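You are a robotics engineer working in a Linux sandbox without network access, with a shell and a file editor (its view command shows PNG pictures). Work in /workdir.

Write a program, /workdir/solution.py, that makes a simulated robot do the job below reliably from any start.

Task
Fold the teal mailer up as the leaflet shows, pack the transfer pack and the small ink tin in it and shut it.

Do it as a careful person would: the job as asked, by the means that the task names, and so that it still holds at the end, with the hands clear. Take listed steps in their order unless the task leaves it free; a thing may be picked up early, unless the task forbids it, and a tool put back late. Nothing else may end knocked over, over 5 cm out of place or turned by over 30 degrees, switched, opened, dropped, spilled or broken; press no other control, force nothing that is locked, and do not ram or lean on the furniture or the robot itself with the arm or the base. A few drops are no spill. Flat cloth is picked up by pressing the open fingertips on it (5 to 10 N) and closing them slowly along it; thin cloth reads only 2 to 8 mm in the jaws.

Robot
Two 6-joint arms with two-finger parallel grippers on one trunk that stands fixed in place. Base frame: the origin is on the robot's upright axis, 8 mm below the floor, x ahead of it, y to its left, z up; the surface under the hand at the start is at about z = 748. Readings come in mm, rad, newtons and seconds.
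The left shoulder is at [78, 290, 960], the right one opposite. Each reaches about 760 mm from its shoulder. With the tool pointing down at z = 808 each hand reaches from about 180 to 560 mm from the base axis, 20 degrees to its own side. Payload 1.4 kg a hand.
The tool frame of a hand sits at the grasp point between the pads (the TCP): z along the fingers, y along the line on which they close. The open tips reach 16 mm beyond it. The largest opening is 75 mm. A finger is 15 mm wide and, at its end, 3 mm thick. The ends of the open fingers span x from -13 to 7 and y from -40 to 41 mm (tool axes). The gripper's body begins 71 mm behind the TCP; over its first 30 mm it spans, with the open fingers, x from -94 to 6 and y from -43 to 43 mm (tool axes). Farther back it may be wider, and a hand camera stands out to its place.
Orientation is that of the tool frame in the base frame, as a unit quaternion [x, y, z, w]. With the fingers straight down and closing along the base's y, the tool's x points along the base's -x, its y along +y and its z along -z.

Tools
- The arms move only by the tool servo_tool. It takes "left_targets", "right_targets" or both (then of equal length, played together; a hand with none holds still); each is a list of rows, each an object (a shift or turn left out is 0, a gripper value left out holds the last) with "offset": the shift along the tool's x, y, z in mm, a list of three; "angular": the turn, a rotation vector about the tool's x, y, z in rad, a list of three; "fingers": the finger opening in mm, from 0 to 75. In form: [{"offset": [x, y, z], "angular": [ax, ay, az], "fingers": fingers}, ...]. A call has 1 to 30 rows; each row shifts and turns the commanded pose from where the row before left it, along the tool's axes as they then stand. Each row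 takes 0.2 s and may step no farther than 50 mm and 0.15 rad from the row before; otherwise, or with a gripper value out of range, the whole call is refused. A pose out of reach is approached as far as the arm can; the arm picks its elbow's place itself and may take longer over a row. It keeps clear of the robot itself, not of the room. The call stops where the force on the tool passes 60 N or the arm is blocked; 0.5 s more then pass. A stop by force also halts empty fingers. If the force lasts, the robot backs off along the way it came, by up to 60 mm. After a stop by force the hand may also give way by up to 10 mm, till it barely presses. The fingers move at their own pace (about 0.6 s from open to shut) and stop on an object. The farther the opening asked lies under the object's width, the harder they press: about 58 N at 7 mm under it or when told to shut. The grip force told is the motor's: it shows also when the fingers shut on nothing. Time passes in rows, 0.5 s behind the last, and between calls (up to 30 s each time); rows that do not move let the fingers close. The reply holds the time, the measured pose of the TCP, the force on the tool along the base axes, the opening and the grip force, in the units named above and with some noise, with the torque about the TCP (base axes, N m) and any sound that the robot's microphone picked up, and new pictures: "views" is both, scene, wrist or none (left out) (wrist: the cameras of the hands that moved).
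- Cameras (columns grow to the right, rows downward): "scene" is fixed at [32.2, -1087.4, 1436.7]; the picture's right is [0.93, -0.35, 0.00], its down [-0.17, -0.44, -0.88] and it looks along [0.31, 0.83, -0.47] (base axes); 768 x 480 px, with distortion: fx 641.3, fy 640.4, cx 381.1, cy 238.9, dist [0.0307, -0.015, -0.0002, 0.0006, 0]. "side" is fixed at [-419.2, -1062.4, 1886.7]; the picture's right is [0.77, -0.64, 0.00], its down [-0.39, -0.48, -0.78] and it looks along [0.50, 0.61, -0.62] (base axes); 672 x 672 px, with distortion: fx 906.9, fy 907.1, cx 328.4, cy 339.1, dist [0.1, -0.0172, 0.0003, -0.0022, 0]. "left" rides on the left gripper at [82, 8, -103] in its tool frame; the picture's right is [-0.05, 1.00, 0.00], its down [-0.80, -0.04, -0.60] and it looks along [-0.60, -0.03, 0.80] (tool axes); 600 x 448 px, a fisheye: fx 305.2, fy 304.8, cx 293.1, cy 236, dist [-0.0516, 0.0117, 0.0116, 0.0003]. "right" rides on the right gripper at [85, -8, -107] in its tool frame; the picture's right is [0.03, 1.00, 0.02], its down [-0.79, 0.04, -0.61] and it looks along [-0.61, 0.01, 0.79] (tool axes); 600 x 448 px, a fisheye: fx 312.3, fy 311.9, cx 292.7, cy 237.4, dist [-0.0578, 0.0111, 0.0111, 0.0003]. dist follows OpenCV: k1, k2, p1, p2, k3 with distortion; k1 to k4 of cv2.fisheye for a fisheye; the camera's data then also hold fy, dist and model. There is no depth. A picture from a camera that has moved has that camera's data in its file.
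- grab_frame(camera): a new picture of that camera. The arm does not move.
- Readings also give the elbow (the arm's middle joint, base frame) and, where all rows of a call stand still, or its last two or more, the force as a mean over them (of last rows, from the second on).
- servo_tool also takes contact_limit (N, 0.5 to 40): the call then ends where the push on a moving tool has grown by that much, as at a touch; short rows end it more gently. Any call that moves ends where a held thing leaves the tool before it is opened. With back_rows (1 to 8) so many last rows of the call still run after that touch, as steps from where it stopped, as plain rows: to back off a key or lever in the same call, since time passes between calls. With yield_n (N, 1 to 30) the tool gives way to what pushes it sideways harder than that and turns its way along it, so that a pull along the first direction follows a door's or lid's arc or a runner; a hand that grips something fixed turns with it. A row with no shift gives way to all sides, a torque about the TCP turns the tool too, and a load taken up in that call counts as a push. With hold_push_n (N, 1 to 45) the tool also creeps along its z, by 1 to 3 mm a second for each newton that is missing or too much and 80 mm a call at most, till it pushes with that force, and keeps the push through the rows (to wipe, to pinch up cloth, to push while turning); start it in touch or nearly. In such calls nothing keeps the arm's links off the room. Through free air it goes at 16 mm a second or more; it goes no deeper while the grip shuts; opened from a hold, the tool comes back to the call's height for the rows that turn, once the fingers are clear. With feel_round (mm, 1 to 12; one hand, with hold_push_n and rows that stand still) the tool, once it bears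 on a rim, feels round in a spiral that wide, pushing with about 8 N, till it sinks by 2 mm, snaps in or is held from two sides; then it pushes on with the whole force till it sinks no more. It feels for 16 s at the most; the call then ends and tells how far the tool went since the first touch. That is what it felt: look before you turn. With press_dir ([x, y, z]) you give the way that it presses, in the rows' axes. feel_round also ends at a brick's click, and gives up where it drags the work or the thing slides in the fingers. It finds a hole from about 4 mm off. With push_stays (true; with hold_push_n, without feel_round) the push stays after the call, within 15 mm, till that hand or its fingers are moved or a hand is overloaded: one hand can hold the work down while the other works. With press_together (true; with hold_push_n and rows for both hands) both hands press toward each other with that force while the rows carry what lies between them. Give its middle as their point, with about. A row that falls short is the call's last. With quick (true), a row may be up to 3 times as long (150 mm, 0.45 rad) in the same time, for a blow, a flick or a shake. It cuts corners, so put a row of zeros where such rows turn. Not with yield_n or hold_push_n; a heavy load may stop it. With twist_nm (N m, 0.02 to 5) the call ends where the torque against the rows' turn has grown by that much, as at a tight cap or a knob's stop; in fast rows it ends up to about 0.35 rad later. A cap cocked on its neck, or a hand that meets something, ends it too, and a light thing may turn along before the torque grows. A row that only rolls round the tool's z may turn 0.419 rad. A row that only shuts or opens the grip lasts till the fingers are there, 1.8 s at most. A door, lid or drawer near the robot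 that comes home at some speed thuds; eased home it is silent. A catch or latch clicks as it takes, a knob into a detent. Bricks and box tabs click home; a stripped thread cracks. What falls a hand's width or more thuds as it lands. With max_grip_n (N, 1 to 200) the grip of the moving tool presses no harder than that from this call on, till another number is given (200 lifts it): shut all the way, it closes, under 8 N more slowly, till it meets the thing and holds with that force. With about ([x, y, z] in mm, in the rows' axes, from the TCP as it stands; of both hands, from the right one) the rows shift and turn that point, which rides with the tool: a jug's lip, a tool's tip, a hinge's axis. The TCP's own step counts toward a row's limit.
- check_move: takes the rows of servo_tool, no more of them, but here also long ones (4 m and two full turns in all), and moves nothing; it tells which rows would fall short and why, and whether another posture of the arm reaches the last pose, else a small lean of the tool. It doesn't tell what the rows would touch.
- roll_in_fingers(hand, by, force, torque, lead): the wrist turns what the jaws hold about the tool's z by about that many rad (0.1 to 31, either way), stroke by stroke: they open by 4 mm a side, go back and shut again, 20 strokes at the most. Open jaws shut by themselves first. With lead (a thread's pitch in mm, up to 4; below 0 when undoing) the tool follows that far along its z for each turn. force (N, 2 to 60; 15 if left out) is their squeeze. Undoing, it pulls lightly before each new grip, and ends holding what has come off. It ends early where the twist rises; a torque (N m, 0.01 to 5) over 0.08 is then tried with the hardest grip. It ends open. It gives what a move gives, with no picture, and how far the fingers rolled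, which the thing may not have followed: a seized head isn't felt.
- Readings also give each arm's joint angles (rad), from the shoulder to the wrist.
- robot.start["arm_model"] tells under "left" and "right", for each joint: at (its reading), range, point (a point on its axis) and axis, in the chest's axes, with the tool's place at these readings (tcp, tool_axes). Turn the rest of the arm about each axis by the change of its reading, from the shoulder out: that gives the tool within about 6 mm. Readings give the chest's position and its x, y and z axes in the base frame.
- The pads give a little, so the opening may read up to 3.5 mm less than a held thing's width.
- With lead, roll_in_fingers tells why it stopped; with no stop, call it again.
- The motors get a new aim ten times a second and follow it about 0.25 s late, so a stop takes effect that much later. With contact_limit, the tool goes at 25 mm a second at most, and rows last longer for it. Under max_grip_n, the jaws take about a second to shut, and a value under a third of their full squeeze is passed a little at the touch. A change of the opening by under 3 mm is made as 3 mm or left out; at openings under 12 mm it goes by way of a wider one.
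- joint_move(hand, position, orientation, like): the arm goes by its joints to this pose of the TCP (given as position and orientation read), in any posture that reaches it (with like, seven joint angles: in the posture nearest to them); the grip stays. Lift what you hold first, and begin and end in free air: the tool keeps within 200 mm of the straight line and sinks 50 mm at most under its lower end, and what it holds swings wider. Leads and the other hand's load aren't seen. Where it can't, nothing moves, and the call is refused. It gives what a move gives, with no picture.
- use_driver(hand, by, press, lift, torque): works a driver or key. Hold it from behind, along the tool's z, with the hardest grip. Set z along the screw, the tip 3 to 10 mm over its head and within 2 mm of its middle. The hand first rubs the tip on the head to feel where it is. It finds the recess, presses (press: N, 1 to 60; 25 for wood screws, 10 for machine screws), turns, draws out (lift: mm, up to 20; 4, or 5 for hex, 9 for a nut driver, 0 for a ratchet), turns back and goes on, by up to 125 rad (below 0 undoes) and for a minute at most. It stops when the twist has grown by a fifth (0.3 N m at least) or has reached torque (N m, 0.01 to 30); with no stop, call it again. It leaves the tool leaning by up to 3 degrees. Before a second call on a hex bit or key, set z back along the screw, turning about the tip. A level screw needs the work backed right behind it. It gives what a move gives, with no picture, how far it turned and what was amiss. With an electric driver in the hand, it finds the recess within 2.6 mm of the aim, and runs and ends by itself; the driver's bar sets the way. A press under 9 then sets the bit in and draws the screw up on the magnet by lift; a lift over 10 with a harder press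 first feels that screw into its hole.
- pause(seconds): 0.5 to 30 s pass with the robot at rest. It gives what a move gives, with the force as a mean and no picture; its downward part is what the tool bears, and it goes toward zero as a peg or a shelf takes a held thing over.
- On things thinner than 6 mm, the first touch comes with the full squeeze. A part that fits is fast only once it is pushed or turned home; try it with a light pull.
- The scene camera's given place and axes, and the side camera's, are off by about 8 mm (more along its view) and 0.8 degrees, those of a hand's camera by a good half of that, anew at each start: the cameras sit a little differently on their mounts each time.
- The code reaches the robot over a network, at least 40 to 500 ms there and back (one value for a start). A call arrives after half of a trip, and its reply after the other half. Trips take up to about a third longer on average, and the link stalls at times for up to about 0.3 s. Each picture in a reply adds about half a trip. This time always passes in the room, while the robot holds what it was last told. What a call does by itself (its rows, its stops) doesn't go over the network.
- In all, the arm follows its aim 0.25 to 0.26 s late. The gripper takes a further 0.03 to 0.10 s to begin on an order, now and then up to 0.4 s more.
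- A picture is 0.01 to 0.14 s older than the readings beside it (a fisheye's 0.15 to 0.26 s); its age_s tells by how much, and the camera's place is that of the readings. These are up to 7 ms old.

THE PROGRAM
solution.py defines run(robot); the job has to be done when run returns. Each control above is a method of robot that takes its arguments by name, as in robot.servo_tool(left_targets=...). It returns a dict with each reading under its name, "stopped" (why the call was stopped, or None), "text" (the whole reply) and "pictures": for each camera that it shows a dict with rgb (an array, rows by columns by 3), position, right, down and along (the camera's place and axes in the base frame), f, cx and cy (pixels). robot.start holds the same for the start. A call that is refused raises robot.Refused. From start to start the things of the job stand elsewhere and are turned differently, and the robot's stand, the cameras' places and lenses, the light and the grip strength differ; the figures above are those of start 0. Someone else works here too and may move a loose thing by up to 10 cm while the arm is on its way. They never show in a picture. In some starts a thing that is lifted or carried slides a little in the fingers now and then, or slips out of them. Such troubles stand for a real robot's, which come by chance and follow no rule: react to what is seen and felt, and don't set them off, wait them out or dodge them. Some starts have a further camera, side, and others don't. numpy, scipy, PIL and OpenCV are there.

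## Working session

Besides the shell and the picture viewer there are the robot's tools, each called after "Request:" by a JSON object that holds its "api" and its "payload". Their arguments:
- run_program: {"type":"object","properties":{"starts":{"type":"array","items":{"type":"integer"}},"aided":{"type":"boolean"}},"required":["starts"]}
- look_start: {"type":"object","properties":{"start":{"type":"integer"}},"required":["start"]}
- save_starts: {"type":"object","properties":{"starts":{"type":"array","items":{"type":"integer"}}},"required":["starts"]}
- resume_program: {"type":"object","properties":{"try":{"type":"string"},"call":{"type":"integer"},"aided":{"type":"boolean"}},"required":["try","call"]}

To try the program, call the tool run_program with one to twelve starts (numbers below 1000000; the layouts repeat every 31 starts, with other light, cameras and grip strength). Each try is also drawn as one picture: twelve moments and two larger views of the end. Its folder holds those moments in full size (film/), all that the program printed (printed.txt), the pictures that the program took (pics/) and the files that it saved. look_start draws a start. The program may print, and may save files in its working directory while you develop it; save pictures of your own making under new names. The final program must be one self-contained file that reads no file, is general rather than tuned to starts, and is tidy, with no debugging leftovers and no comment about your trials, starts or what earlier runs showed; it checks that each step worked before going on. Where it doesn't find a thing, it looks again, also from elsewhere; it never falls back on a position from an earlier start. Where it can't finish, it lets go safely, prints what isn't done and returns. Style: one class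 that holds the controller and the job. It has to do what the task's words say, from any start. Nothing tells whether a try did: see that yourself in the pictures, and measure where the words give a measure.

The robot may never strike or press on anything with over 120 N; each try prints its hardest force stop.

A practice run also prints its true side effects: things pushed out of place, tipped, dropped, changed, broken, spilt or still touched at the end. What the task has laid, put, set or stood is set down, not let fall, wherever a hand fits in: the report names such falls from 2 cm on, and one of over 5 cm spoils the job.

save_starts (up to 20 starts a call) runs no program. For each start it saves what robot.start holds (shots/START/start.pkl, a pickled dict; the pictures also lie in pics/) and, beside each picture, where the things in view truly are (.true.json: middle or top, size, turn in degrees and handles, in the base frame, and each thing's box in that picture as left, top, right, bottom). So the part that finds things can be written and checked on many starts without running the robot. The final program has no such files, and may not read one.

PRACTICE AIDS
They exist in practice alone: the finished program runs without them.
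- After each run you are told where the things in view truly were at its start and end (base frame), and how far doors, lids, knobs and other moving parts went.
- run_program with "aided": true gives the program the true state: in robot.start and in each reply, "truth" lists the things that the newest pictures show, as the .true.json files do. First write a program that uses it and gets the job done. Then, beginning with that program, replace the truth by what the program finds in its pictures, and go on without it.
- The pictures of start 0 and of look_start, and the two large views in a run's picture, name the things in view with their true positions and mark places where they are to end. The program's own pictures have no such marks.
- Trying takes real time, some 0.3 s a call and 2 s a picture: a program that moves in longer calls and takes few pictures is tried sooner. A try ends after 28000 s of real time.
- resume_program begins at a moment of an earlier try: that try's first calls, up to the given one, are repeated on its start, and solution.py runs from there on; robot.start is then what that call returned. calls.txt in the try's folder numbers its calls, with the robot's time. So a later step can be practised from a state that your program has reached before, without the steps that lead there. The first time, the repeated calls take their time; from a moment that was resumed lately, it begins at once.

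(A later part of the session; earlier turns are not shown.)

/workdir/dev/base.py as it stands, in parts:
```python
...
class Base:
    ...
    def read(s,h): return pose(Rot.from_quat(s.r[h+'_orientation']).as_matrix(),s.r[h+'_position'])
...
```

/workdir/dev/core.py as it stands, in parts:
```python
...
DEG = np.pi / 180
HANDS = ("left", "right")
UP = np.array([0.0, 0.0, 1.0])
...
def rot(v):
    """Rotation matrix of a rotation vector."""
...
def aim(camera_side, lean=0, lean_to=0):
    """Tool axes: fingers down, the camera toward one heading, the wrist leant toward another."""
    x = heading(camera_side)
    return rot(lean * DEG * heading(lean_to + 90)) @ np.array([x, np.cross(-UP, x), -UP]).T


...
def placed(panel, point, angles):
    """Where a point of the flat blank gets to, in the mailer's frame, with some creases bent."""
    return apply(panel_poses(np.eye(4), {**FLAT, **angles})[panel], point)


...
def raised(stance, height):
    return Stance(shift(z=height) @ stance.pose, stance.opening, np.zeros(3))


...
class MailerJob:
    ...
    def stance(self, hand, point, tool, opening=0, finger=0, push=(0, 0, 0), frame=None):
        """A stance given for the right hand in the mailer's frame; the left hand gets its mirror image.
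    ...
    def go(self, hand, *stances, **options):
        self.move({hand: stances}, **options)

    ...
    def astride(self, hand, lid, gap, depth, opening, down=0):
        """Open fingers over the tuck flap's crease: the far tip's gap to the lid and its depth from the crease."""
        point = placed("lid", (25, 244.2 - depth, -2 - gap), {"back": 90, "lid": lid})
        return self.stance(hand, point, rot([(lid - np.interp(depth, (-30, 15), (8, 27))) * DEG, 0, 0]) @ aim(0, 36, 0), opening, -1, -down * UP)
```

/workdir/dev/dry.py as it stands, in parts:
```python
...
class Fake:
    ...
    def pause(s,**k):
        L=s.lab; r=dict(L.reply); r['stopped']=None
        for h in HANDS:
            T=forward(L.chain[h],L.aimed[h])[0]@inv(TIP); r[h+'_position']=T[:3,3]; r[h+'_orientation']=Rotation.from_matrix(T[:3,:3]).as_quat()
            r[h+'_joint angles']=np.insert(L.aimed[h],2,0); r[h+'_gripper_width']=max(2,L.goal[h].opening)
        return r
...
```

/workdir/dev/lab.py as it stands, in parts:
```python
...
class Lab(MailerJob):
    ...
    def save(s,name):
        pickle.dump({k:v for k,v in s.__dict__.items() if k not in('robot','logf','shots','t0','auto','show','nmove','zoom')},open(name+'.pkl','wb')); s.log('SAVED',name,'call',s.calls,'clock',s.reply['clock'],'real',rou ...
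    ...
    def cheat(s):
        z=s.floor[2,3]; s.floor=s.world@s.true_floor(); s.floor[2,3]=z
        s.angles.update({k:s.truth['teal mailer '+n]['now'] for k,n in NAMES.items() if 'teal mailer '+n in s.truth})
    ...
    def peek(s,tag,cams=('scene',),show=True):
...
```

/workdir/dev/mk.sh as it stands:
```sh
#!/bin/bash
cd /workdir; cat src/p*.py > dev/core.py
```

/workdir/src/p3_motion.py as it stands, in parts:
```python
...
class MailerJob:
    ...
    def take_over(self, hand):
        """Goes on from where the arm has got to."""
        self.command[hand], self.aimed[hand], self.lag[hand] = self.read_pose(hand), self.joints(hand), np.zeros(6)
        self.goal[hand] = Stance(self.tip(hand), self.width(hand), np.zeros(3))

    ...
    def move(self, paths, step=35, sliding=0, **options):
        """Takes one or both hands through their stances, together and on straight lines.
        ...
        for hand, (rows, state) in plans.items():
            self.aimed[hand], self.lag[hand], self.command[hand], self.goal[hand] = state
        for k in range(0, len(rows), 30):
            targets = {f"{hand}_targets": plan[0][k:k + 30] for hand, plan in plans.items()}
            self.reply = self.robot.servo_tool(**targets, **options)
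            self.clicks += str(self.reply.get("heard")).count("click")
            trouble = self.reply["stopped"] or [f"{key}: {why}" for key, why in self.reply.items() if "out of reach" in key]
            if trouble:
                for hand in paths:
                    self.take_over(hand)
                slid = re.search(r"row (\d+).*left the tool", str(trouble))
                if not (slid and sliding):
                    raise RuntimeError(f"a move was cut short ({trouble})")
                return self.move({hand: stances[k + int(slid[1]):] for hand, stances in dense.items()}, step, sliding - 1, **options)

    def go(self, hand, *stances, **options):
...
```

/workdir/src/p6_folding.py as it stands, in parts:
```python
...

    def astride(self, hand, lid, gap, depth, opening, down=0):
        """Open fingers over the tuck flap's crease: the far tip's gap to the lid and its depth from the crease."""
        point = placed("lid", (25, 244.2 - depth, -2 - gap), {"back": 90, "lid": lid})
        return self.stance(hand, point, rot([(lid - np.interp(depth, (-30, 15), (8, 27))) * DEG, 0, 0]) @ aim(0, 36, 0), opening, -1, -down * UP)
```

View /workdir/v/m.png

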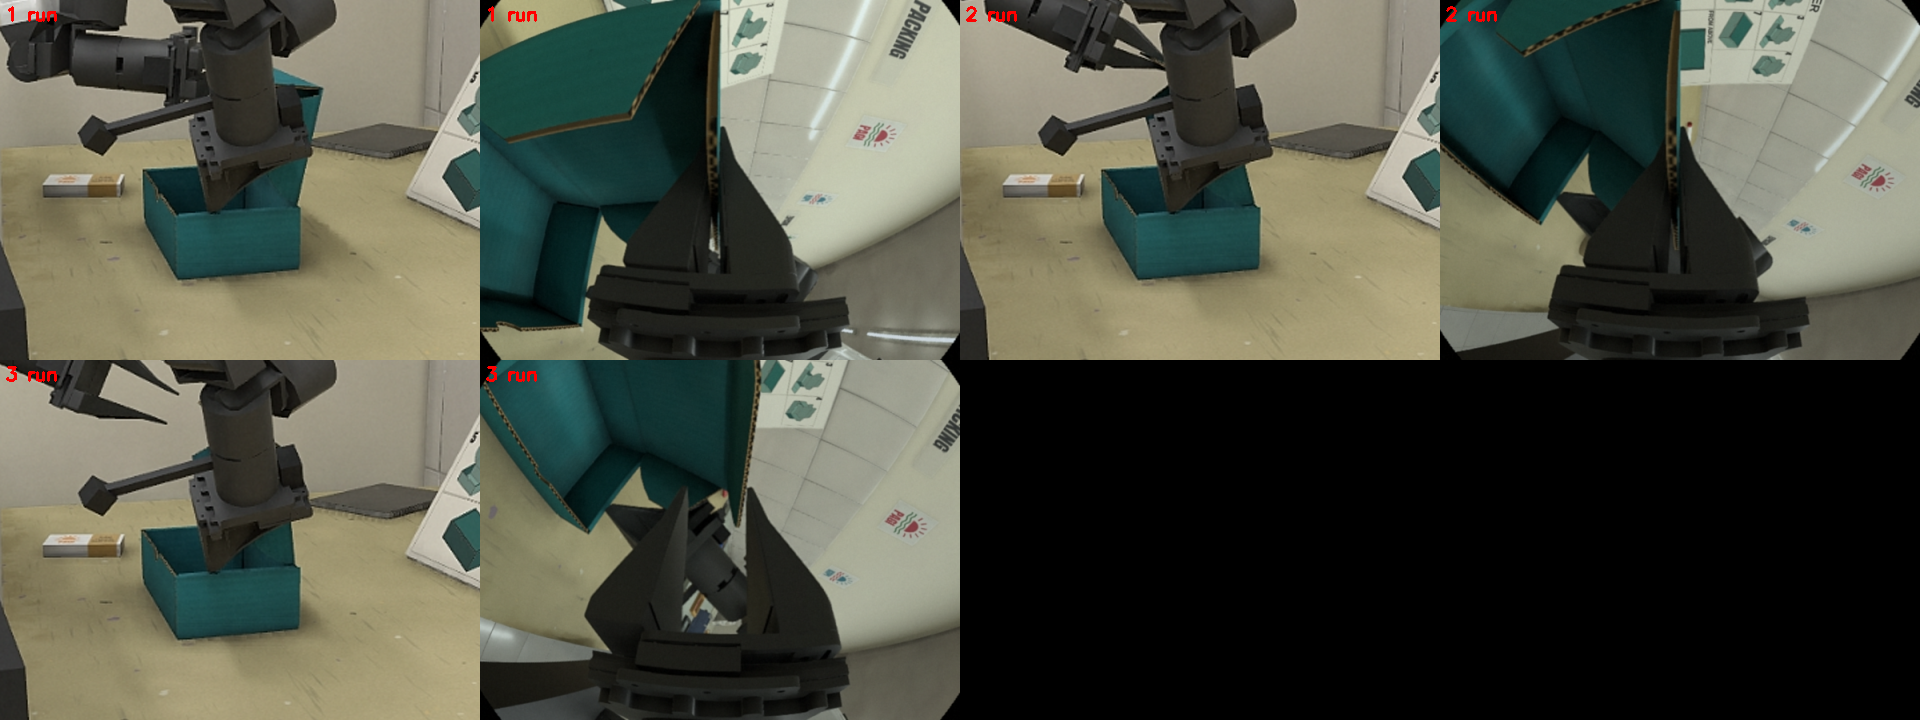

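```bash
cd /workdir && cat > solution.py <<'E'
import sys; sys.path.insert(0,'/workdir/dev')
from lab import *
def run(robot):
    s=Lab(robot,'056*/t'); S=s.stance; R,L='right','left'; s.cheat()
    A=lambda *a:s.astride(L,*a)
    l=9; s.angles['lid']=l; s.go(L,raised(s.goal[L],30),A(l,12,-45,50))
    s.auto=(L,); s.show='all'
    s.go(L,A(l,12,-15,50,1),step=10); s.go(L,A(14,8,8,46,3),step=10); s.angles['tuck']=80
    s.go(L,A(18,3,25,44,5),step=10,sliding=2)
    s.go(L,A(20,0,34,33,5),A(20,0,34,33,3),step=10,sliding=2); s.save('v')
    s.auto=(L,'scene')
    for l in(40,58,73): s.angles.update(lid=l,tuck=125); s.go(L,A(l,0,34,33,3),sliding=2)
    s.save('i')
E
python3 dev/dry.py
```

```text
dry ok
```

Request:
{"api": "resume_program", "payload": {"try": "056_start8", "call": 342, "aided": true}}

```text
start 8: the program ran to its end; ended at 576 s after 18 calls; force stops 0; side effects: order box flap is still touched; order box right roll is still touched; picture: runs/057_start8/film.png
truly, at the start (base frame, mm): teal mailer middle [378.0, -43.0, 740.0], turned -82.0 degrees; transfer pack middle [332.0, 269.0, 748.0], turned -17.0 degrees; teal mailer inside top [382.0, -43.0, 742.0], turned -82.0 degrees; small ink tin middle [333.0, -390.0, 749.0], turned 147.0 degrees; teal mailer left wall top middle [356.0, 125.0, 740.0], turned to 0.0 degrees (shut 90.0, open 0.0); teal mailer left outer wall middle [361.0, 90.0, 740.0], turned to 0.0 degrees (shut 90.0, open 0.0); teal mailer left inner wall middle [352.0, 159.0, 740.0], turned to 0.0 degrees (shut 90.0, open 0.0); teal mailer left front ear middle [271.0, 71.0, 740.0], turned to -0.0 degrees (shut 90.0, open 0.0); teal mailer right front ear middle [304.0, -182.0, 740.0], turned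 to -0.0 degrees (shut 90.0, open 0.0); teal mailer left back ear middle [453.0, 95.0, 740.0], turned to 0.0 degrees (shut 90.0, open 0.0); teal mailer front wall middle [286.0, -56.0, 740.0], turned to 0.0 degrees (shut 90.0, open 0.0); teal mailer right outer wall middle [396.0, -177.0, 740.0], turned to 0.0 degrees (shut 90.0, open 0.0); teal mailer right wall top middle [401.0, -212.0, 740.0], turned to 0.0 degrees (shut 90.0, open 0.0); teal mailer right inner wall middle [405.0, -246.0, 740.0], turned to 0.0 degrees (shut 90.0, open 0.0); teal mailer back wall middle [471.0, -31.0, 740.0], turned to -0.0 degrees (shut 90.0, open 0.0); teal mailer right back ear middle [486.0, -158.0, 740.0], turned to 0.0 degrees (shut 90.0, open 0.0)
truly, at the end (base frame, mm): teal mailer middle [454.0, -26.0, 740.0], turned -119.0 degrees; transfer pack middle [326.0, 273.0, 748.0], turned -19.0 degrees; small ink tin middle [333.0, -390.0, 749.0], turned 147.0 degrees; teal mailer tuck flap middle [386.0, 12.0, 808.0], turned to 54.1 degrees (shut 90.0, open 0.0); teal mailer right wall top middle [406.0, -113.0, 804.0], turned to 88.6 degrees (shut 90.0, open 0.0); teal mailer right lid wing middle [406.0, -104.0, 793.0], turned to 88.8 degrees (shut 90.0, open 0.0); teal mailer right outer wall middle [404.0, -116.0, 772.0], turned to 89.7 degrees (shut 90.0, open 0.0); teal mailer front wall middle [400.0, 5.0, 772.0], turned to 89.5 degrees (shut 90.0, open 0.0); teal mailer lid middle [456.0, -26.0, 815.0], turned to 77.3 degrees (shut 90.0, open 0.0); teal mailer left front ear middle [473.0, 79.0, 771.0], turned to 89.5 degrees (shut 90.0, open 0.0); teal mailer left lid wing middle [495.0, 56.0, 793.0], turned to 92.8 degrees (shut 90.0, open 0.0); teal mailer left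 wall top middle [503.0, 62.0, 804.0], turned to 88.0 degrees (shut 90.0, open 0.0); teal mailer left inner wall middle [501.0, 59.0, 773.0], turned to 91.3 degrees (shut 90.0, open 0.0); teal mailer left outer wall middle [505.0, 65.0, 772.0], turned to 89.6 degrees (shut 90.0, open 0.0); teal mailer back wall middle [507.0, -55.0, 772.0], turned to 91.2 degrees (shut 90.0, open 0.0); leaflet middle [812.0, -112.0, 872.0], turned -89.0 degrees
truly, parts that move: teal mailer left wall top turns from 90 (shut) to 0 (open) degrees: 0 at the start, 0 to 88.1 on the way, 88 at the end; teal mailer left outer wall turns from 90 (shut) to 0 (open) degrees: 0 at the start, 0 to 89.6 on the way, 89.6 at the end; teal mailer left inner wall turns from 90 (shut) to 0 (open) degrees: 0 at the start, 0 to 91.3 on the way, 91.3 at the end; teal mailer left front ear turns from 90 (shut) to 0 (open) degrees: -0 at the start, -0 to 89.5 on the way, 89.5 at the end; teal mailer right front ear turns from 90 (shut) to 0 (open) degrees: -0 at the start, -0 to 90 on the way, 89.6 at the end; teal mailer left back ear turns from 90 (shut) to 0 (open) degrees: 0 at the start, 0 to 89.5 on the way, 89.5 at the end; teal mailer front wall turns from 90 (shut) to 0 (open) degrees: 0 at the start, 0 to 89.5 on the way, 89.5 at the end; teal mailer right outer wall turns from 90 (shut) to 0 (open) degrees: 0 at the start, 0 to 90.4 on the way, 89.7 at the end
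```

```bash
cd /workdir && ./L
```

```text
/workdir/runs/057_start8
1 run | B=91 F=89 lid=4 tuck=66 Lbe=90 Lt=88 Li=91 Lw=93 Ro=90 Rt=89 Ri=91 Rw=89 | box[0 0 0] l[27 23 202] e[2 -6 1] f[3 -6 1] w50 r[101 -25 63] e[1 -1 -4] f[2 -1 17]
2 run | lid=7 tuck=73 Rfe=90 | box[0 0 0] l[26 17 189] e[1 -4 12] f[2 -3 6] w46 r[101 -25 63] e[1 -1 -4] f[2 0 17]
3 run | lid=11 Rbe=90 | box[0 0 0] l[24 11 187] e[-1 -4 28] f[2 -2 12] w43 r[101 -24 63] e[1 -1 -4] f[2 0 17]
4 run | B=88 lid=20 tuck=64 | box[0 0 0] l[24 3 182] e[-1 -15 36] f[3 -2 14] w33 r[101 -24 63] e[1 -1 -4] f[2 -1 17]
SAVED v call 351 clock 570.0 real 15
5 run | B=91 lid=59 tuck=51 Lfe=90 Lo=90 | box[17 40 0] yaw-24 l[27 -13 122] e[2 -5 -4] f[0 0 2] w33 r[98 -24 63] e[-3 -1 -4] f[1 0 15]
6 run | lid=69 | box[17 40 0] yaw-24 l[30 -27 94] e[5 -2 -8] f[-1 3 0] w33 r[98 -24 63] e[-3 -1 -4] f[1 1 16]
7 run | lid=77 tuck=54 | box[17 40 0] yaw-24 l[32 -36 65] e[7 -4 -13] f[-1 0 3] w33 r[98 -24 63] e[-3 -1 -4] f[0 1 15]
SAVED i call 360 clock 575.0 real 25
```

View /workdir/v/m.png

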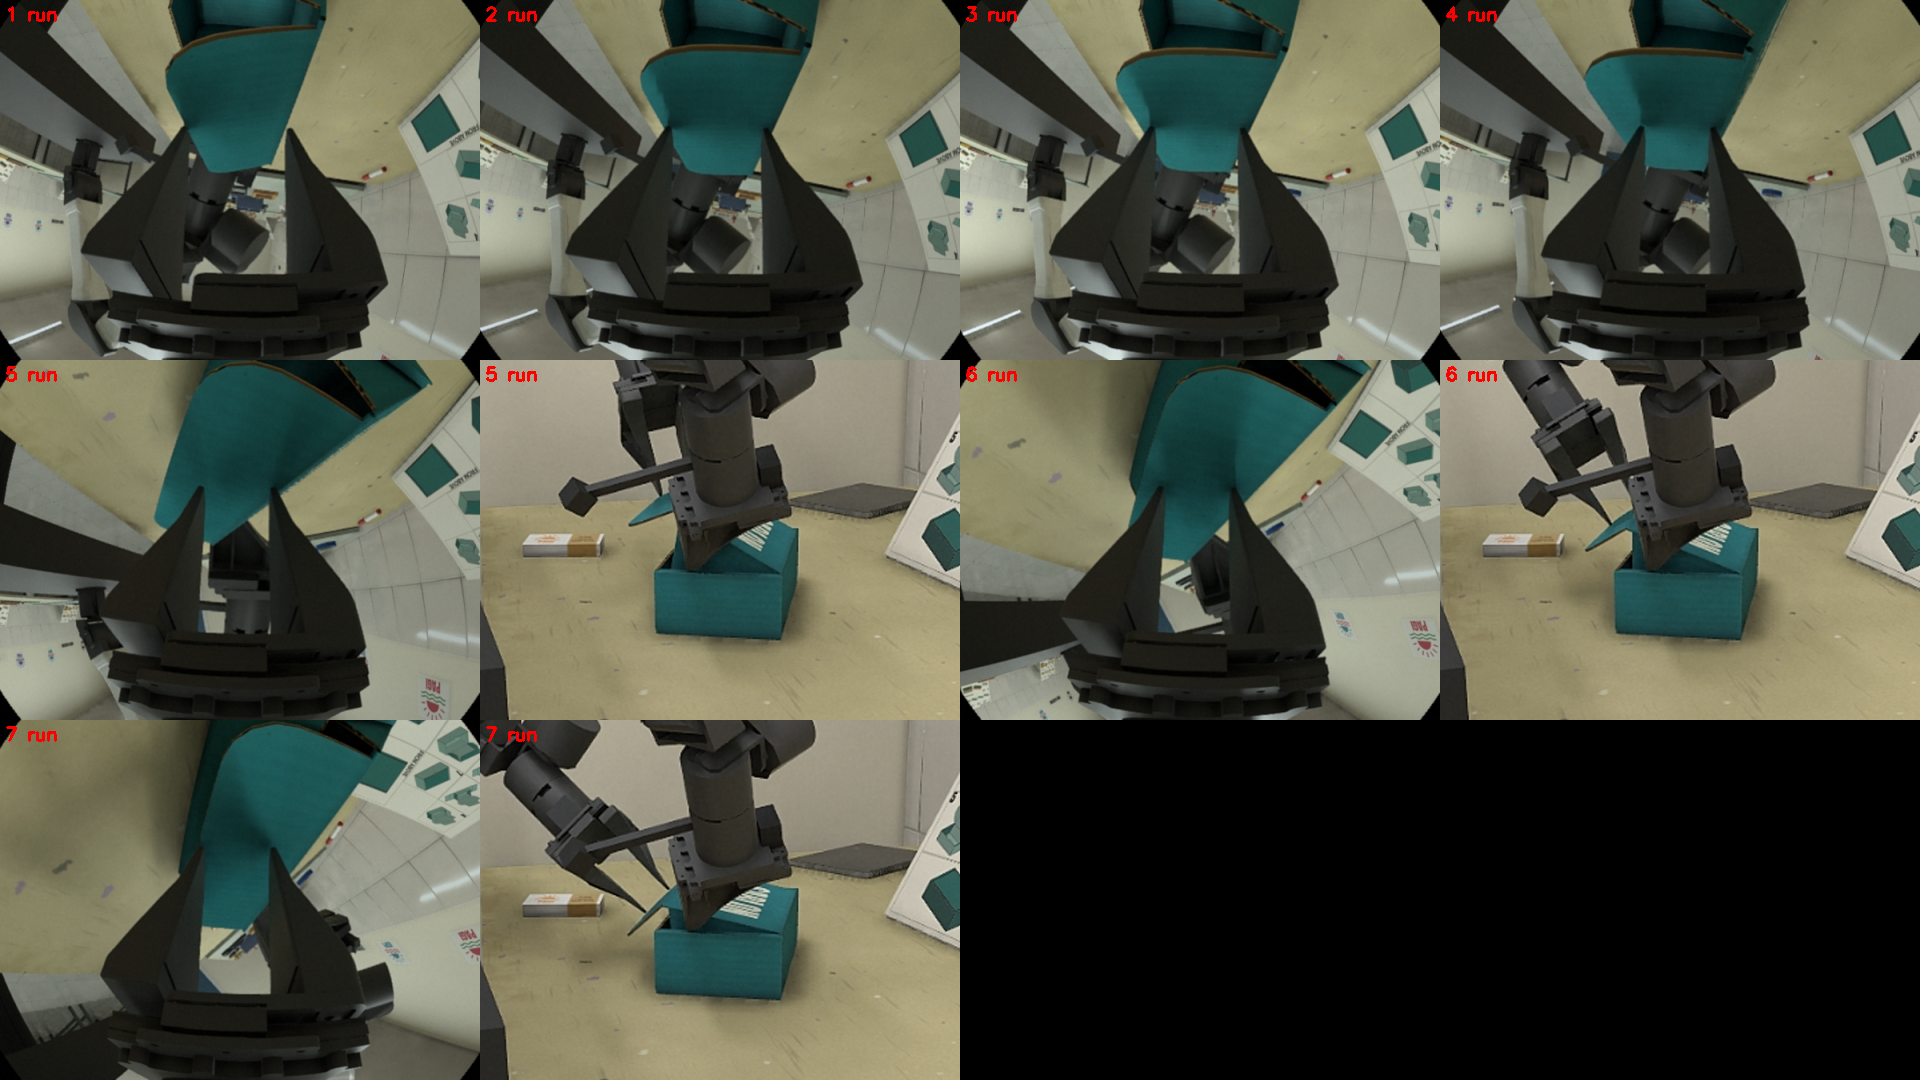

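```bash
cd /workdir && python3 - <<'E'
p='src/p6_folding.py'; s=open(p).read()
a=s.index("    def astride")
s=s[:a]+'''    def astride(self, hand, lid, tuck, opening, down=0):
        """Open fingers over the tuck flap's crease, the near tip on the flap."""
        point = placed("tuck", (10, 279, -2), {"back": 90, "lid": lid, "tuck": tuck})
        tool = rot([(lid - np.interp(tuck, (40, 100), (5, 27))) * DEG, 0, 0]) @ aim(0, 36, 0)
        return self.stance(hand, point - 5 * tool[:, 2], tool, opening, 1, -down * UP)
'''
open(p,'w').write(s)
E
cat > solution.py <<'E'
import sys; sys.path.insert(0,'/workdir/dev')
from lab import *
def run(robot):
    s=Lab(robot,'056*/t'); S=s.stance; R,L='right','left'; s.cheat()
    A=lambda *a:s.astride(L,*a)
    l=6; s.angles['lid']=l; s.go(L,raised(s.goal[L],30),raised(A(l,49,66),35))
    s.auto=(L,); s.show='all'
    s.go(L,A(l,49,66),A(11,75,66,2.5),step=10); s.angles['tuck']=80
    s.go(L,A(16,100,60,5),A(18,115,56,6),step=10,sliding=2)
    s.go(L,A(20,122,40,6),A(20,128,31,5),A(20,128,31,3),step=10,sliding=2); s.save('v')
    s.auto=(L,'scene')
    for l in(40,58,73): s.angles.update(lid=l,tuck=125); s.go(L,A(l,128,31,2),sliding=2)
    s.save('i')
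E
python3 dev/dry.py
```

```text
UNREACH left [-12.9  54.7 241.5] [0.5, 0.84, 0.6, 1.45, 0.99, -1.05]
RuntimeError("the left hand can't reach [461.   5. 985.]") [('run', 6), ('go', 580), ('mv', 57), ('move', 563), ('p2', 46), ('plan', 534)]
```

```bash
cd /workdir && sed -i 's/(10, 279, -2)/(20, 279, -2)/' src/p6_folding.py && sed -i 's/raised(A(l,49,66),35)/raised(A(l,49,66),22)/' solution.py && python3 dev/dry.py
```

```text
dry ok
```

Request:
{"api": "resume_program", "payload": {"try": "056_start8", "call": 342, "aided": true}}

```text
start 8: the program ran to its end; ended at 576 s after 18 calls; force stops 0; side effects: order box lid is still touched; order box flap is still touched; picture: runs/058_start8/film.png
truly, at the start (base frame, mm): teal mailer middle [378.0, -43.0, 740.0], turned -82.0 degrees; transfer pack middle [332.0, 269.0, 748.0], turned -17.0 degrees; teal mailer inside top [382.0, -43.0, 742.0], turned -82.0 degrees; small ink tin middle [333.0, -390.0, 749.0], turned 147.0 degrees; teal mailer left wall top middle [356.0, 125.0, 740.0], turned to 0.0 degrees (shut 90.0, open 0.0); teal mailer left outer wall middle [361.0, 90.0, 740.0], turned to 0.0 degrees (shut 90.0, open 0.0); teal mailer left inner wall middle [352.0, 159.0, 740.0], turned to 0.0 degrees (shut 90.0, open 0.0); teal mailer left front ear middle [271.0, 71.0, 740.0], turned to -0.0 degrees (shut 90.0, open 0.0); teal mailer right front ear middle [304.0, -182.0, 740.0], turned to -0.0 degrees (shut 90.0, open 0.0); teal mailer left back ear middle [453.0, 95.0, 740.0], turned to 0.0 degrees (shut 90.0, open 0.0); teal mailer front wall middle [286.0, -56.0, 740.0], turned to 0.0 degrees (shut 90.0, open 0.0); teal mailer right outer wall middle [396.0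, -177.0, 740.0], turned to 0.0 degrees (shut 90.0, open 0.0); teal mailer right wall top middle [401.0, -212.0, 740.0], turned to 0.0 degrees (shut 90.0, open 0.0); teal mailer right inner wall middle [405.0, -246.0, 740.0], turned to 0.0 degrees (shut 90.0, open 0.0); teal mailer back wall middle [471.0, -31.0, 740.0], turned to -0.0 degrees (shut 90.0, open 0.0); teal mailer right back ear middle [486.0, -158.0, 740.0], turned to 0.0 degrees (shut 90.0, open 0.0)
truly, at the end (base frame, mm): teal mailer middle [427.0, -5.0, 740.0], turned -96.0 degrees; transfer pack middle [326.0, 273.0, 748.0], turned -19.0 degrees; small ink tin middle [333.0, -390.0, 749.0], turned 147.0 degrees; teal mailer tuck flap middle [377.0, 0.0, 803.0], turned to 115.7 degrees (shut 90.0, open 0.0); teal mailer right wall top middle [417.0, -105.0, 804.0], turned to 88.5 degrees (shut 90.0, open 0.0); teal mailer right lid wing middle [413.0, -97.0, 794.0], turned to 88.7 degrees (shut 90.0, open 0.0); teal mailer right front ear middle [383.0, -101.0, 771.0], turned to 89.5 degrees (shut 90.0, open 0.0); teal mailer right outer wall middle [417.0, -108.0, 772.0], turned to 89.6 degrees (shut 90.0, open 0.0); teal mailer right inner wall middle [417.0, -101.0, 773.0], turned to 90.8 degrees (shut 90.0, open 0.0); teal mailer front wall middle [366.0, 1.0, 772.0], turned to 89.5 degrees (shut 90.0, open 0.0); teal mailer lid middle [429.0, -5.0, 817.0], turned to 76.0 degrees (shut 90.0, open 0.0); teal mailer left lid wing middle [432.0, 86.0, 794.0], turned to 92.8 degrees (shut 90.0, open 0.0); teal mailer left wall top middle [437.0, 95.0, 804.0], turned to 88.0 degrees (shut 90.0, open 0.0); teal mailer left front ear middle [403.0, 98.0, 771.0], turned to 89.5 degrees (shut 90.0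, open 0.0); teal mailer left inner wall middle [437.0, 91.0, 773.0], turned to 91.4 degrees (shut 90.0, open 0.0); teal mailer left outer wall middle [438.0, 98.0, 772.0], turned to 89.6 degrees (shut 90.0, open 0.0)
truly, parts that move: teal mailer left wall top turns from 90 (shut) to 0 (open) degrees: 0 at the start, 0 to 88 on the way, 88 at the end; teal mailer left outer wall turns from 90 (shut) to 0 (open) degrees: 0 at the start, 0 to 89.6 on the way, 89.6 at the end; teal mailer left inner wall turns from 90 (shut) to 0 (open) degrees: 0 at the start, 0 to 91.4 on the way, 91.4 at the end; teal mailer left front ear turns from 90 (shut) to 0 (open) degrees: -0 at the start, -0 to 89.5 on the way, 89.5 at the end; teal mailer right front ear turns from 90 (shut) to 0 (open) degrees: -0 at the start, -0 to 89.5 on the way, 89.5 at the end; teal mailer left back ear turns from 90 (shut) to 0 (open) degrees: 0 at the start, 0 to 89.6 on the way, 89.6 at the end; teal mailer front wall turns from 90 (shut) to 0 (open) degrees: 0 at the start, 0 to 89.5 on the way, 89.5 at the end; teal mailer right outer wall turns from 90 (shut) to 0 (open) degrees: 0 at the start, 0 to 90.4 on the way, 89.6 at the end
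```

```bash
cd /workdir && ./L
```

```text
/workdir/runs/058_start8
1 run | B=91 F=89 lid=15 tuck=66 Lbe=90 Lt=88 Li=91 Lw=93 Ro=90 Rt=89 Ri=91 Rw=89 | box[0 0 0] l[22 29 182] e[-1 -8 -3] f[-1 7 3] w66 g1 r[101 -24 63] e[1 -1 -4] f[2 -1 17]
2 run | lid=33 tuck=92 Lo=90 | box[0 1 0] l[25 -1 141] e[3 -27 -13] f[-3 4 3] w57 g2 r[101 -24 63] e[1 -1 -4] f[3 0 17]
 KEY stopped in row 4 (left hand) the held thing left the tool; the commanded pose is now the measured one
3 run | lid=28 tuck=127 | box[0 2 0] yaw-1 l[25 7 144] e[2 -9 -6] f[-1 1 2] w31 g3 r[99 -21 67] e[-2 2 0] f[0 0 0]
4 run | | box[0 2 0] yaw-1 l[25 7 144] e[2 -9 -6] f[-1 1 2] w31 g3 r[99 -21 67] e[-2 2 0] f[0 0 0]
SAVED v call 351 clock 570.3 real 17
5 run | lid=46 tuck=122 Lfe=90 Rfe=90 | box[0 7 0] yaw-1 l[23 -13 126] e[1 -3 -3] f[-1 2 2] w31 g2 r[99 -21 67] e[-2 2 0] f[0 0 0]
6 run | lid=62 tuck=119 | box[0 10 0] yaw-1 l[23 -28 101] e[0 0 -2] f[-2 2 2] w31 g3 r[99 -21 67] e[-2 2 0] f[0 0 -1]
7 run | lid=76 tuck=116 | box[-2 11 0] yaw-1 l[24 -34 76] e[1 0 -3] f[0 1 2] w31 g3 r[99 -21 67] e[-2 2 0] f[0 -1 0]
SAVED i call 360 clock 575.4 real 29
```

View /workdir/v/m.png

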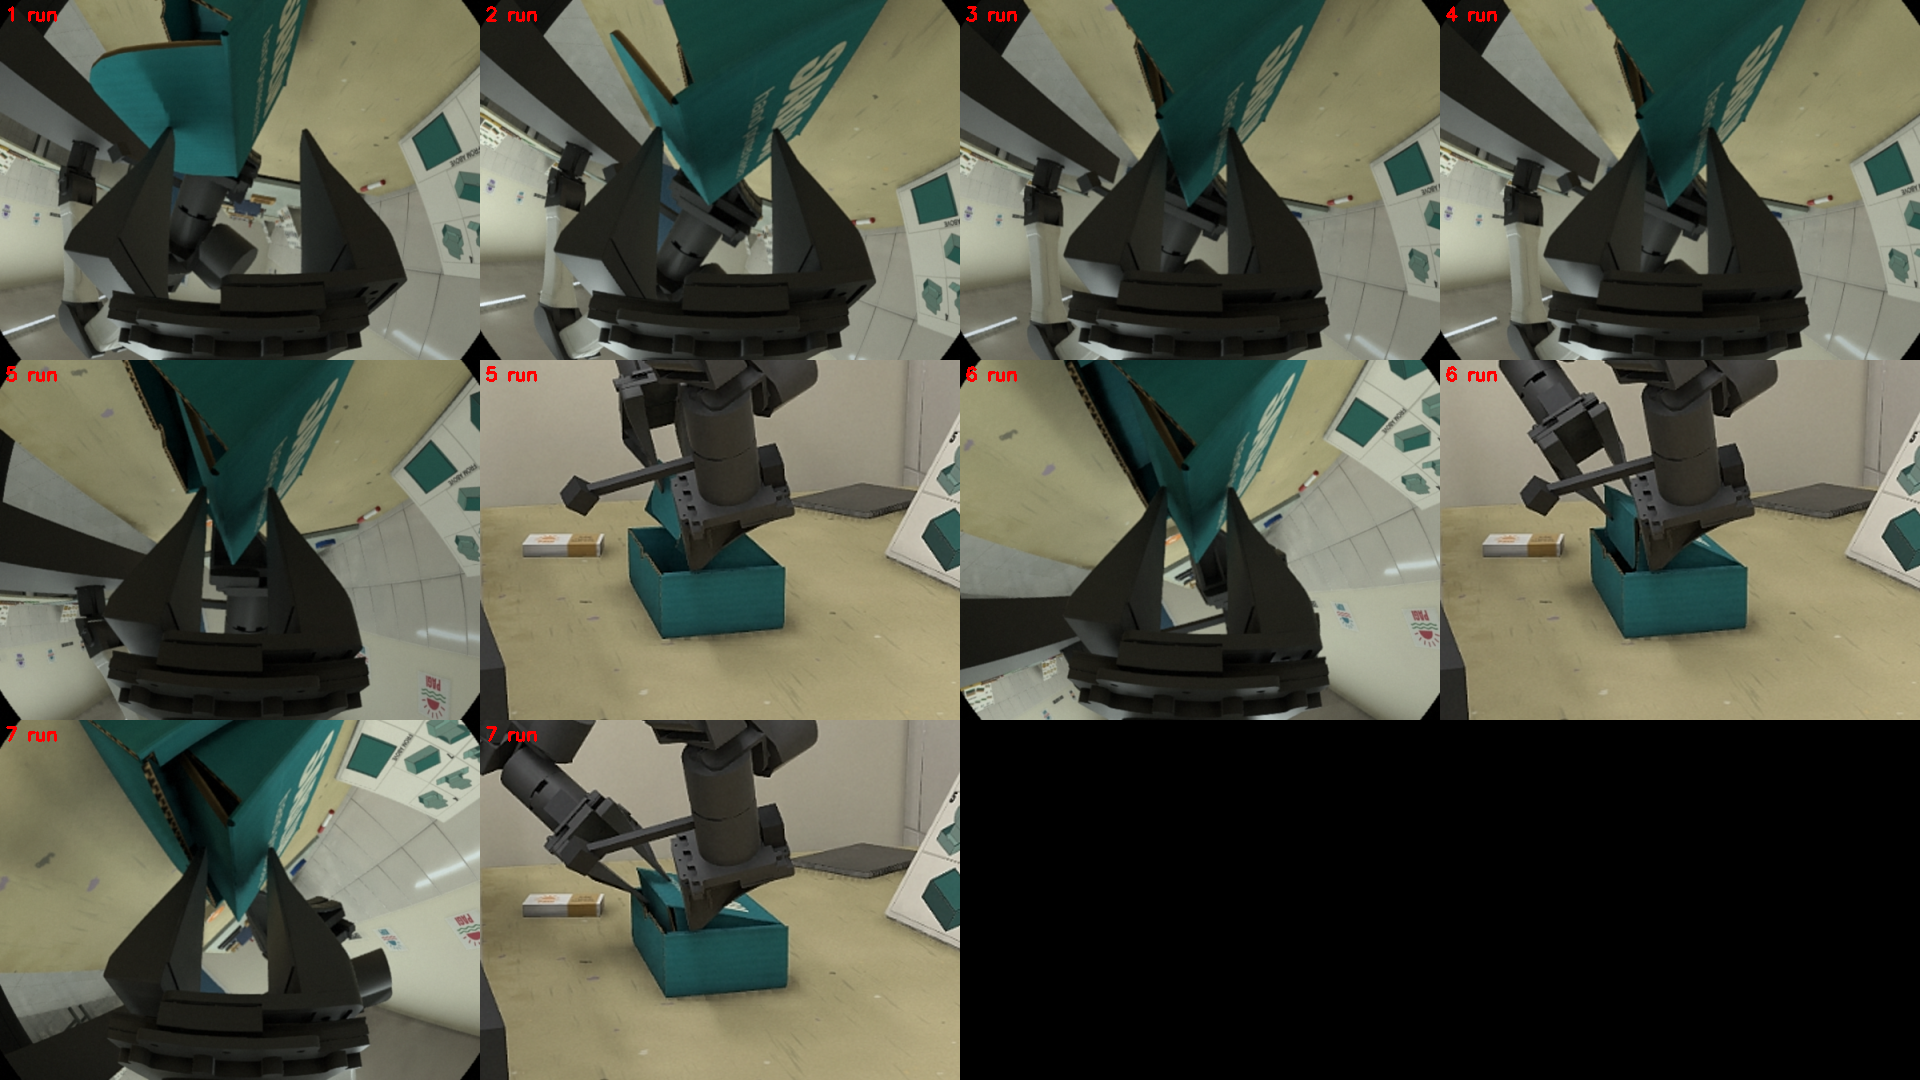

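```bash
cd /workdir && python3 - <<'E'
p='src/p3_motion.py'; s=open(p).read()
s=s.replace("""                for hand in paths:
                    self.take_over(hand)
                slid = re.search(r"row (\\d+).*left the tool", str(trouble))
                if not (slid and sliding):
                    raise RuntimeError(f"a move was cut short ({trouble})")
                return self.move({hand: stances[k + int(slid[1]):] for hand, stances in dense.items()}, step, sliding - 1, **options)
""","""                rest = {hand: [self.goal[hand]] for hand in HANDS}
                for hand in HANDS if self.reply["stopped"] else paths:
                    self.take_over(hand)
                slid = re.search(r"row (\\d+).*left the tool", str(trouble))
                if not (slid and sliding):
                    raise RuntimeError(f"a move was cut short ({trouble})")
                rest.update({hand: stances[k + int(slid[1]):] for hand, stances in dense.items()})
                return self.move(rest, step, sliding - 1)
""")
open(p,'w').write(s)
E
cat > solution.py <<'E'
import sys; sys.path.insert(0,'/workdir/dev')
from lab import *
def run(robot):
    s=Lab(robot,'058*/i'); S=s.stance; R,L='right','left'; s.cheat(); s.take_over(R)
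    def P(lid,lean,op,down=0):
        tool=rot([lean*DEG,0,0])@aim(0,25,0)
        return S(L,placed('lid',(20,222,-2),{'back':90,'lid':lid})-3*tool[:,2],tool,op,-1,-down*UP)
    s.auto=(L,); s.show='all'
    s.go(L,P(76,20,40,1),P(78,5,50,1),step=10,sliding=2)
    for f in(2,6,12): s.go(L,P(90,5,50,f),step=10,sliding=2)
    s.go(L,P(90,5,50),raised(P(90,5,50),50),step=12)
    s.auto=None; s.robot.pause(seconds=10); s.peek('end',(L,'scene'))
E
python3 dev/dry.py
```

```text
dry ok
```

Request:
{"api": "resume_program", "payload": {"try": "058_start8", "call": 360, "aided": true}}

```text
start 8: the program ran to its end; ended at 596 s after 13 calls; force stops 0; side effects: none; picture: runs/059_start8/film.png
truly, at the start (base frame, mm): teal mailer middle [378.0, -43.0, 740.0], turned -82.0 degrees; transfer pack middle [332.0, 269.0, 748.0], turned -17.0 degrees; teal mailer inside top [382.0, -43.0, 742.0], turned -82.0 degrees; small ink tin middle [333.0, -390.0, 749.0], turned 147.0 degrees; teal mailer left wall top middle [356.0, 125.0, 740.0], turned to 0.0 degrees (shut 90.0, open 0.0); teal mailer left outer wall middle [361.0, 90.0, 740.0], turned to 0.0 degrees (shut 90.0, open 0.0); teal mailer left inner wall middle [352.0, 159.0, 740.0], turned to 0.0 degrees (shut 90.0, open 0.0); teal mailer left front ear middle [271.0, 71.0, 740.0], turned to -0.0 degrees (shut 90.0, open 0.0); teal mailer right front ear middle [304.0, -182.0, 740.0], turned to -0.0 degrees (shut 90.0, open 0.0); teal mailer left back ear middle [453.0, 95.0, 740.0], turned to 0.0 degrees (shut 90.0, open 0.0); teal mailer front wall middle [286.0, -56.0, 740.0], turned to 0.0 degrees (shut 90.0, open 0.0); teal mailer right outer wall middle [396.0, -177.0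, 740.0], turned to 0.0 degrees (shut 90.0, open 0.0); teal mailer right wall top middle [401.0, -212.0, 740.0], turned to 0.0 degrees (shut 90.0, open 0.0); teal mailer right inner wall middle [405.0, -246.0, 740.0], turned to 0.0 degrees (shut 90.0, open 0.0); teal mailer back wall middle [471.0, -31.0, 740.0], turned to -0.0 degrees (shut 90.0, open 0.0); teal mailer right back ear middle [486.0, -158.0, 740.0], turned to 0.0 degrees (shut 90.0, open 0.0)
truly, at the end (base frame, mm): teal mailer middle [426.0, -6.0, 740.0], turned -96.0 degrees; transfer pack middle [326.0, 273.0, 748.0], turned -19.0 degrees; small ink tin middle [333.0, -390.0, 749.0], turned 147.0 degrees; teal mailer right wall top middle [416.0, -105.0, 804.0], turned to 88.5 degrees (shut 90.0, open 0.0); teal mailer right front ear middle [382.0, -102.0, 771.0], turned to 89.5 degrees (shut 90.0, open 0.0); teal mailer right lid wing middle [417.0, -97.0, 778.0], turned to 89.1 degrees (shut 90.0, open 0.0); teal mailer right outer wall middle [416.0, -109.0, 772.0], turned to 89.6 degrees (shut 90.0, open 0.0); teal mailer right inner wall middle [416.0, -101.0, 773.0], turned to 90.8 degrees (shut 90.0, open 0.0); teal mailer lid middle [426.0, -6.0, 801.0], turned to 91.0 degrees (shut 90.0, open 0.0); teal mailer front wall middle [364.0, 1.0, 772.0], turned to 89.2 degrees (shut 90.0, open 0.0); teal mailer tuck flap middle [367.0, 0.0, 771.0], turned to 88.6 degrees (shut 90.0, open 0.0); teal mailer left wall top middle [436.0, 94.0, 804.0], turned to 88.0 degrees (shut 90.0, open 0.0); teal mailer left front ear middle [402.0, 98.0, 771.0], turned to 89.5 degrees (shut 90.0, open 0.0); teal mailer left lid wing middle [435.0, 85.0, 778.0], turned to 92.8 degrees (shut 90.0, open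 0.0); teal mailer left inner wall middle [436.0, 90.0, 773.0], turned to 91.4 degrees (shut 90.0, open 0.0); teal mailer left outer wall middle [436.0, 97.0, 772.0], turned to 89.6 degrees (shut 90.0, open 0.0)
truly, parts that move: teal mailer left wall top turns from 90 (shut) to 0 (open) degrees: 0 at the start, 0 to 88 on the way, 88 at the end; teal mailer left outer wall turns from 90 (shut) to 0 (open) degrees: 0 at the start, 0 to 89.6 on the way, 89.6 at the end; teal mailer left inner wall turns from 90 (shut) to 0 (open) degrees: 0 at the start, 0 to 91.4 on the way, 91.4 at the end; teal mailer left front ear turns from 90 (shut) to 0 (open) degrees: -0 at the start, -0 to 89.5 on the way, 89.5 at the end; teal mailer right front ear turns from 90 (shut) to 0 (open) degrees: -0 at the start, -0 to 89.5 on the way, 89.5 at the end; teal mailer left back ear turns from 90 (shut) to 0 (open) degrees: 0 at the start, 0 to 89.5 on the way, 89.5 at the end; teal mailer front wall turns from 90 (shut) to 0 (open) degrees: 0 at the start, 0 to 89.5 on the way, 89.2 at the end; teal mailer right outer wall turns from 90 (shut) to 0 (open) degrees: 0 at the start, 0 to 90.4 on the way, 89.6 at the end
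```

```bash
cd /workdir && ./L
```

```text
/workdir/runs/059_start8
1 run | B=91 F=90 lid=75 tuck=101 Lfe=90 Lo=90 Lt=88 Li=91 Lw=93 Ro=90 Rt=88 Rw=89 | box[2 0 0] l[21 -53 86] e[0 5 0] f[1 -2 2] w50 r[101 -30 66] e[0 0 0] f[1 0 1]
2 run | lid=88 tuck=92 | box[2 0 0] l[19 -57 66] e[-2 4 0] f[1 0 5] w50 r[101 -30 66] e[0 0 0] f[0 -1 0]
3 run | lid=91 tuck=89 Ri=91 | box[1 -1 0] l[21 -59 60] e[-1 2 -5] f[0 1 5] w50 g1 r[101 -30 66] e[0 0 0] f[0 0 -1]
4 run | | box[1 -1 0] l[22 -60 59] e[0 2 -7] f[0 -1 12] w50 r[101 -30 66] e[0 0 0] f[0 0 0]
5 run | | box[1 -1 0] l[23 -60 113] e[2 1 -3] f[0 -1 -2] w50 r[101 -30 66] e[0 0 0] f[0 1 -1]
end | | box[1 -1 0] l[23 -60 113] e[2 1 -3] f[0 -1 -2] w50 r[101 -30 66] e[0 0 0] f[0 1 -1]
```

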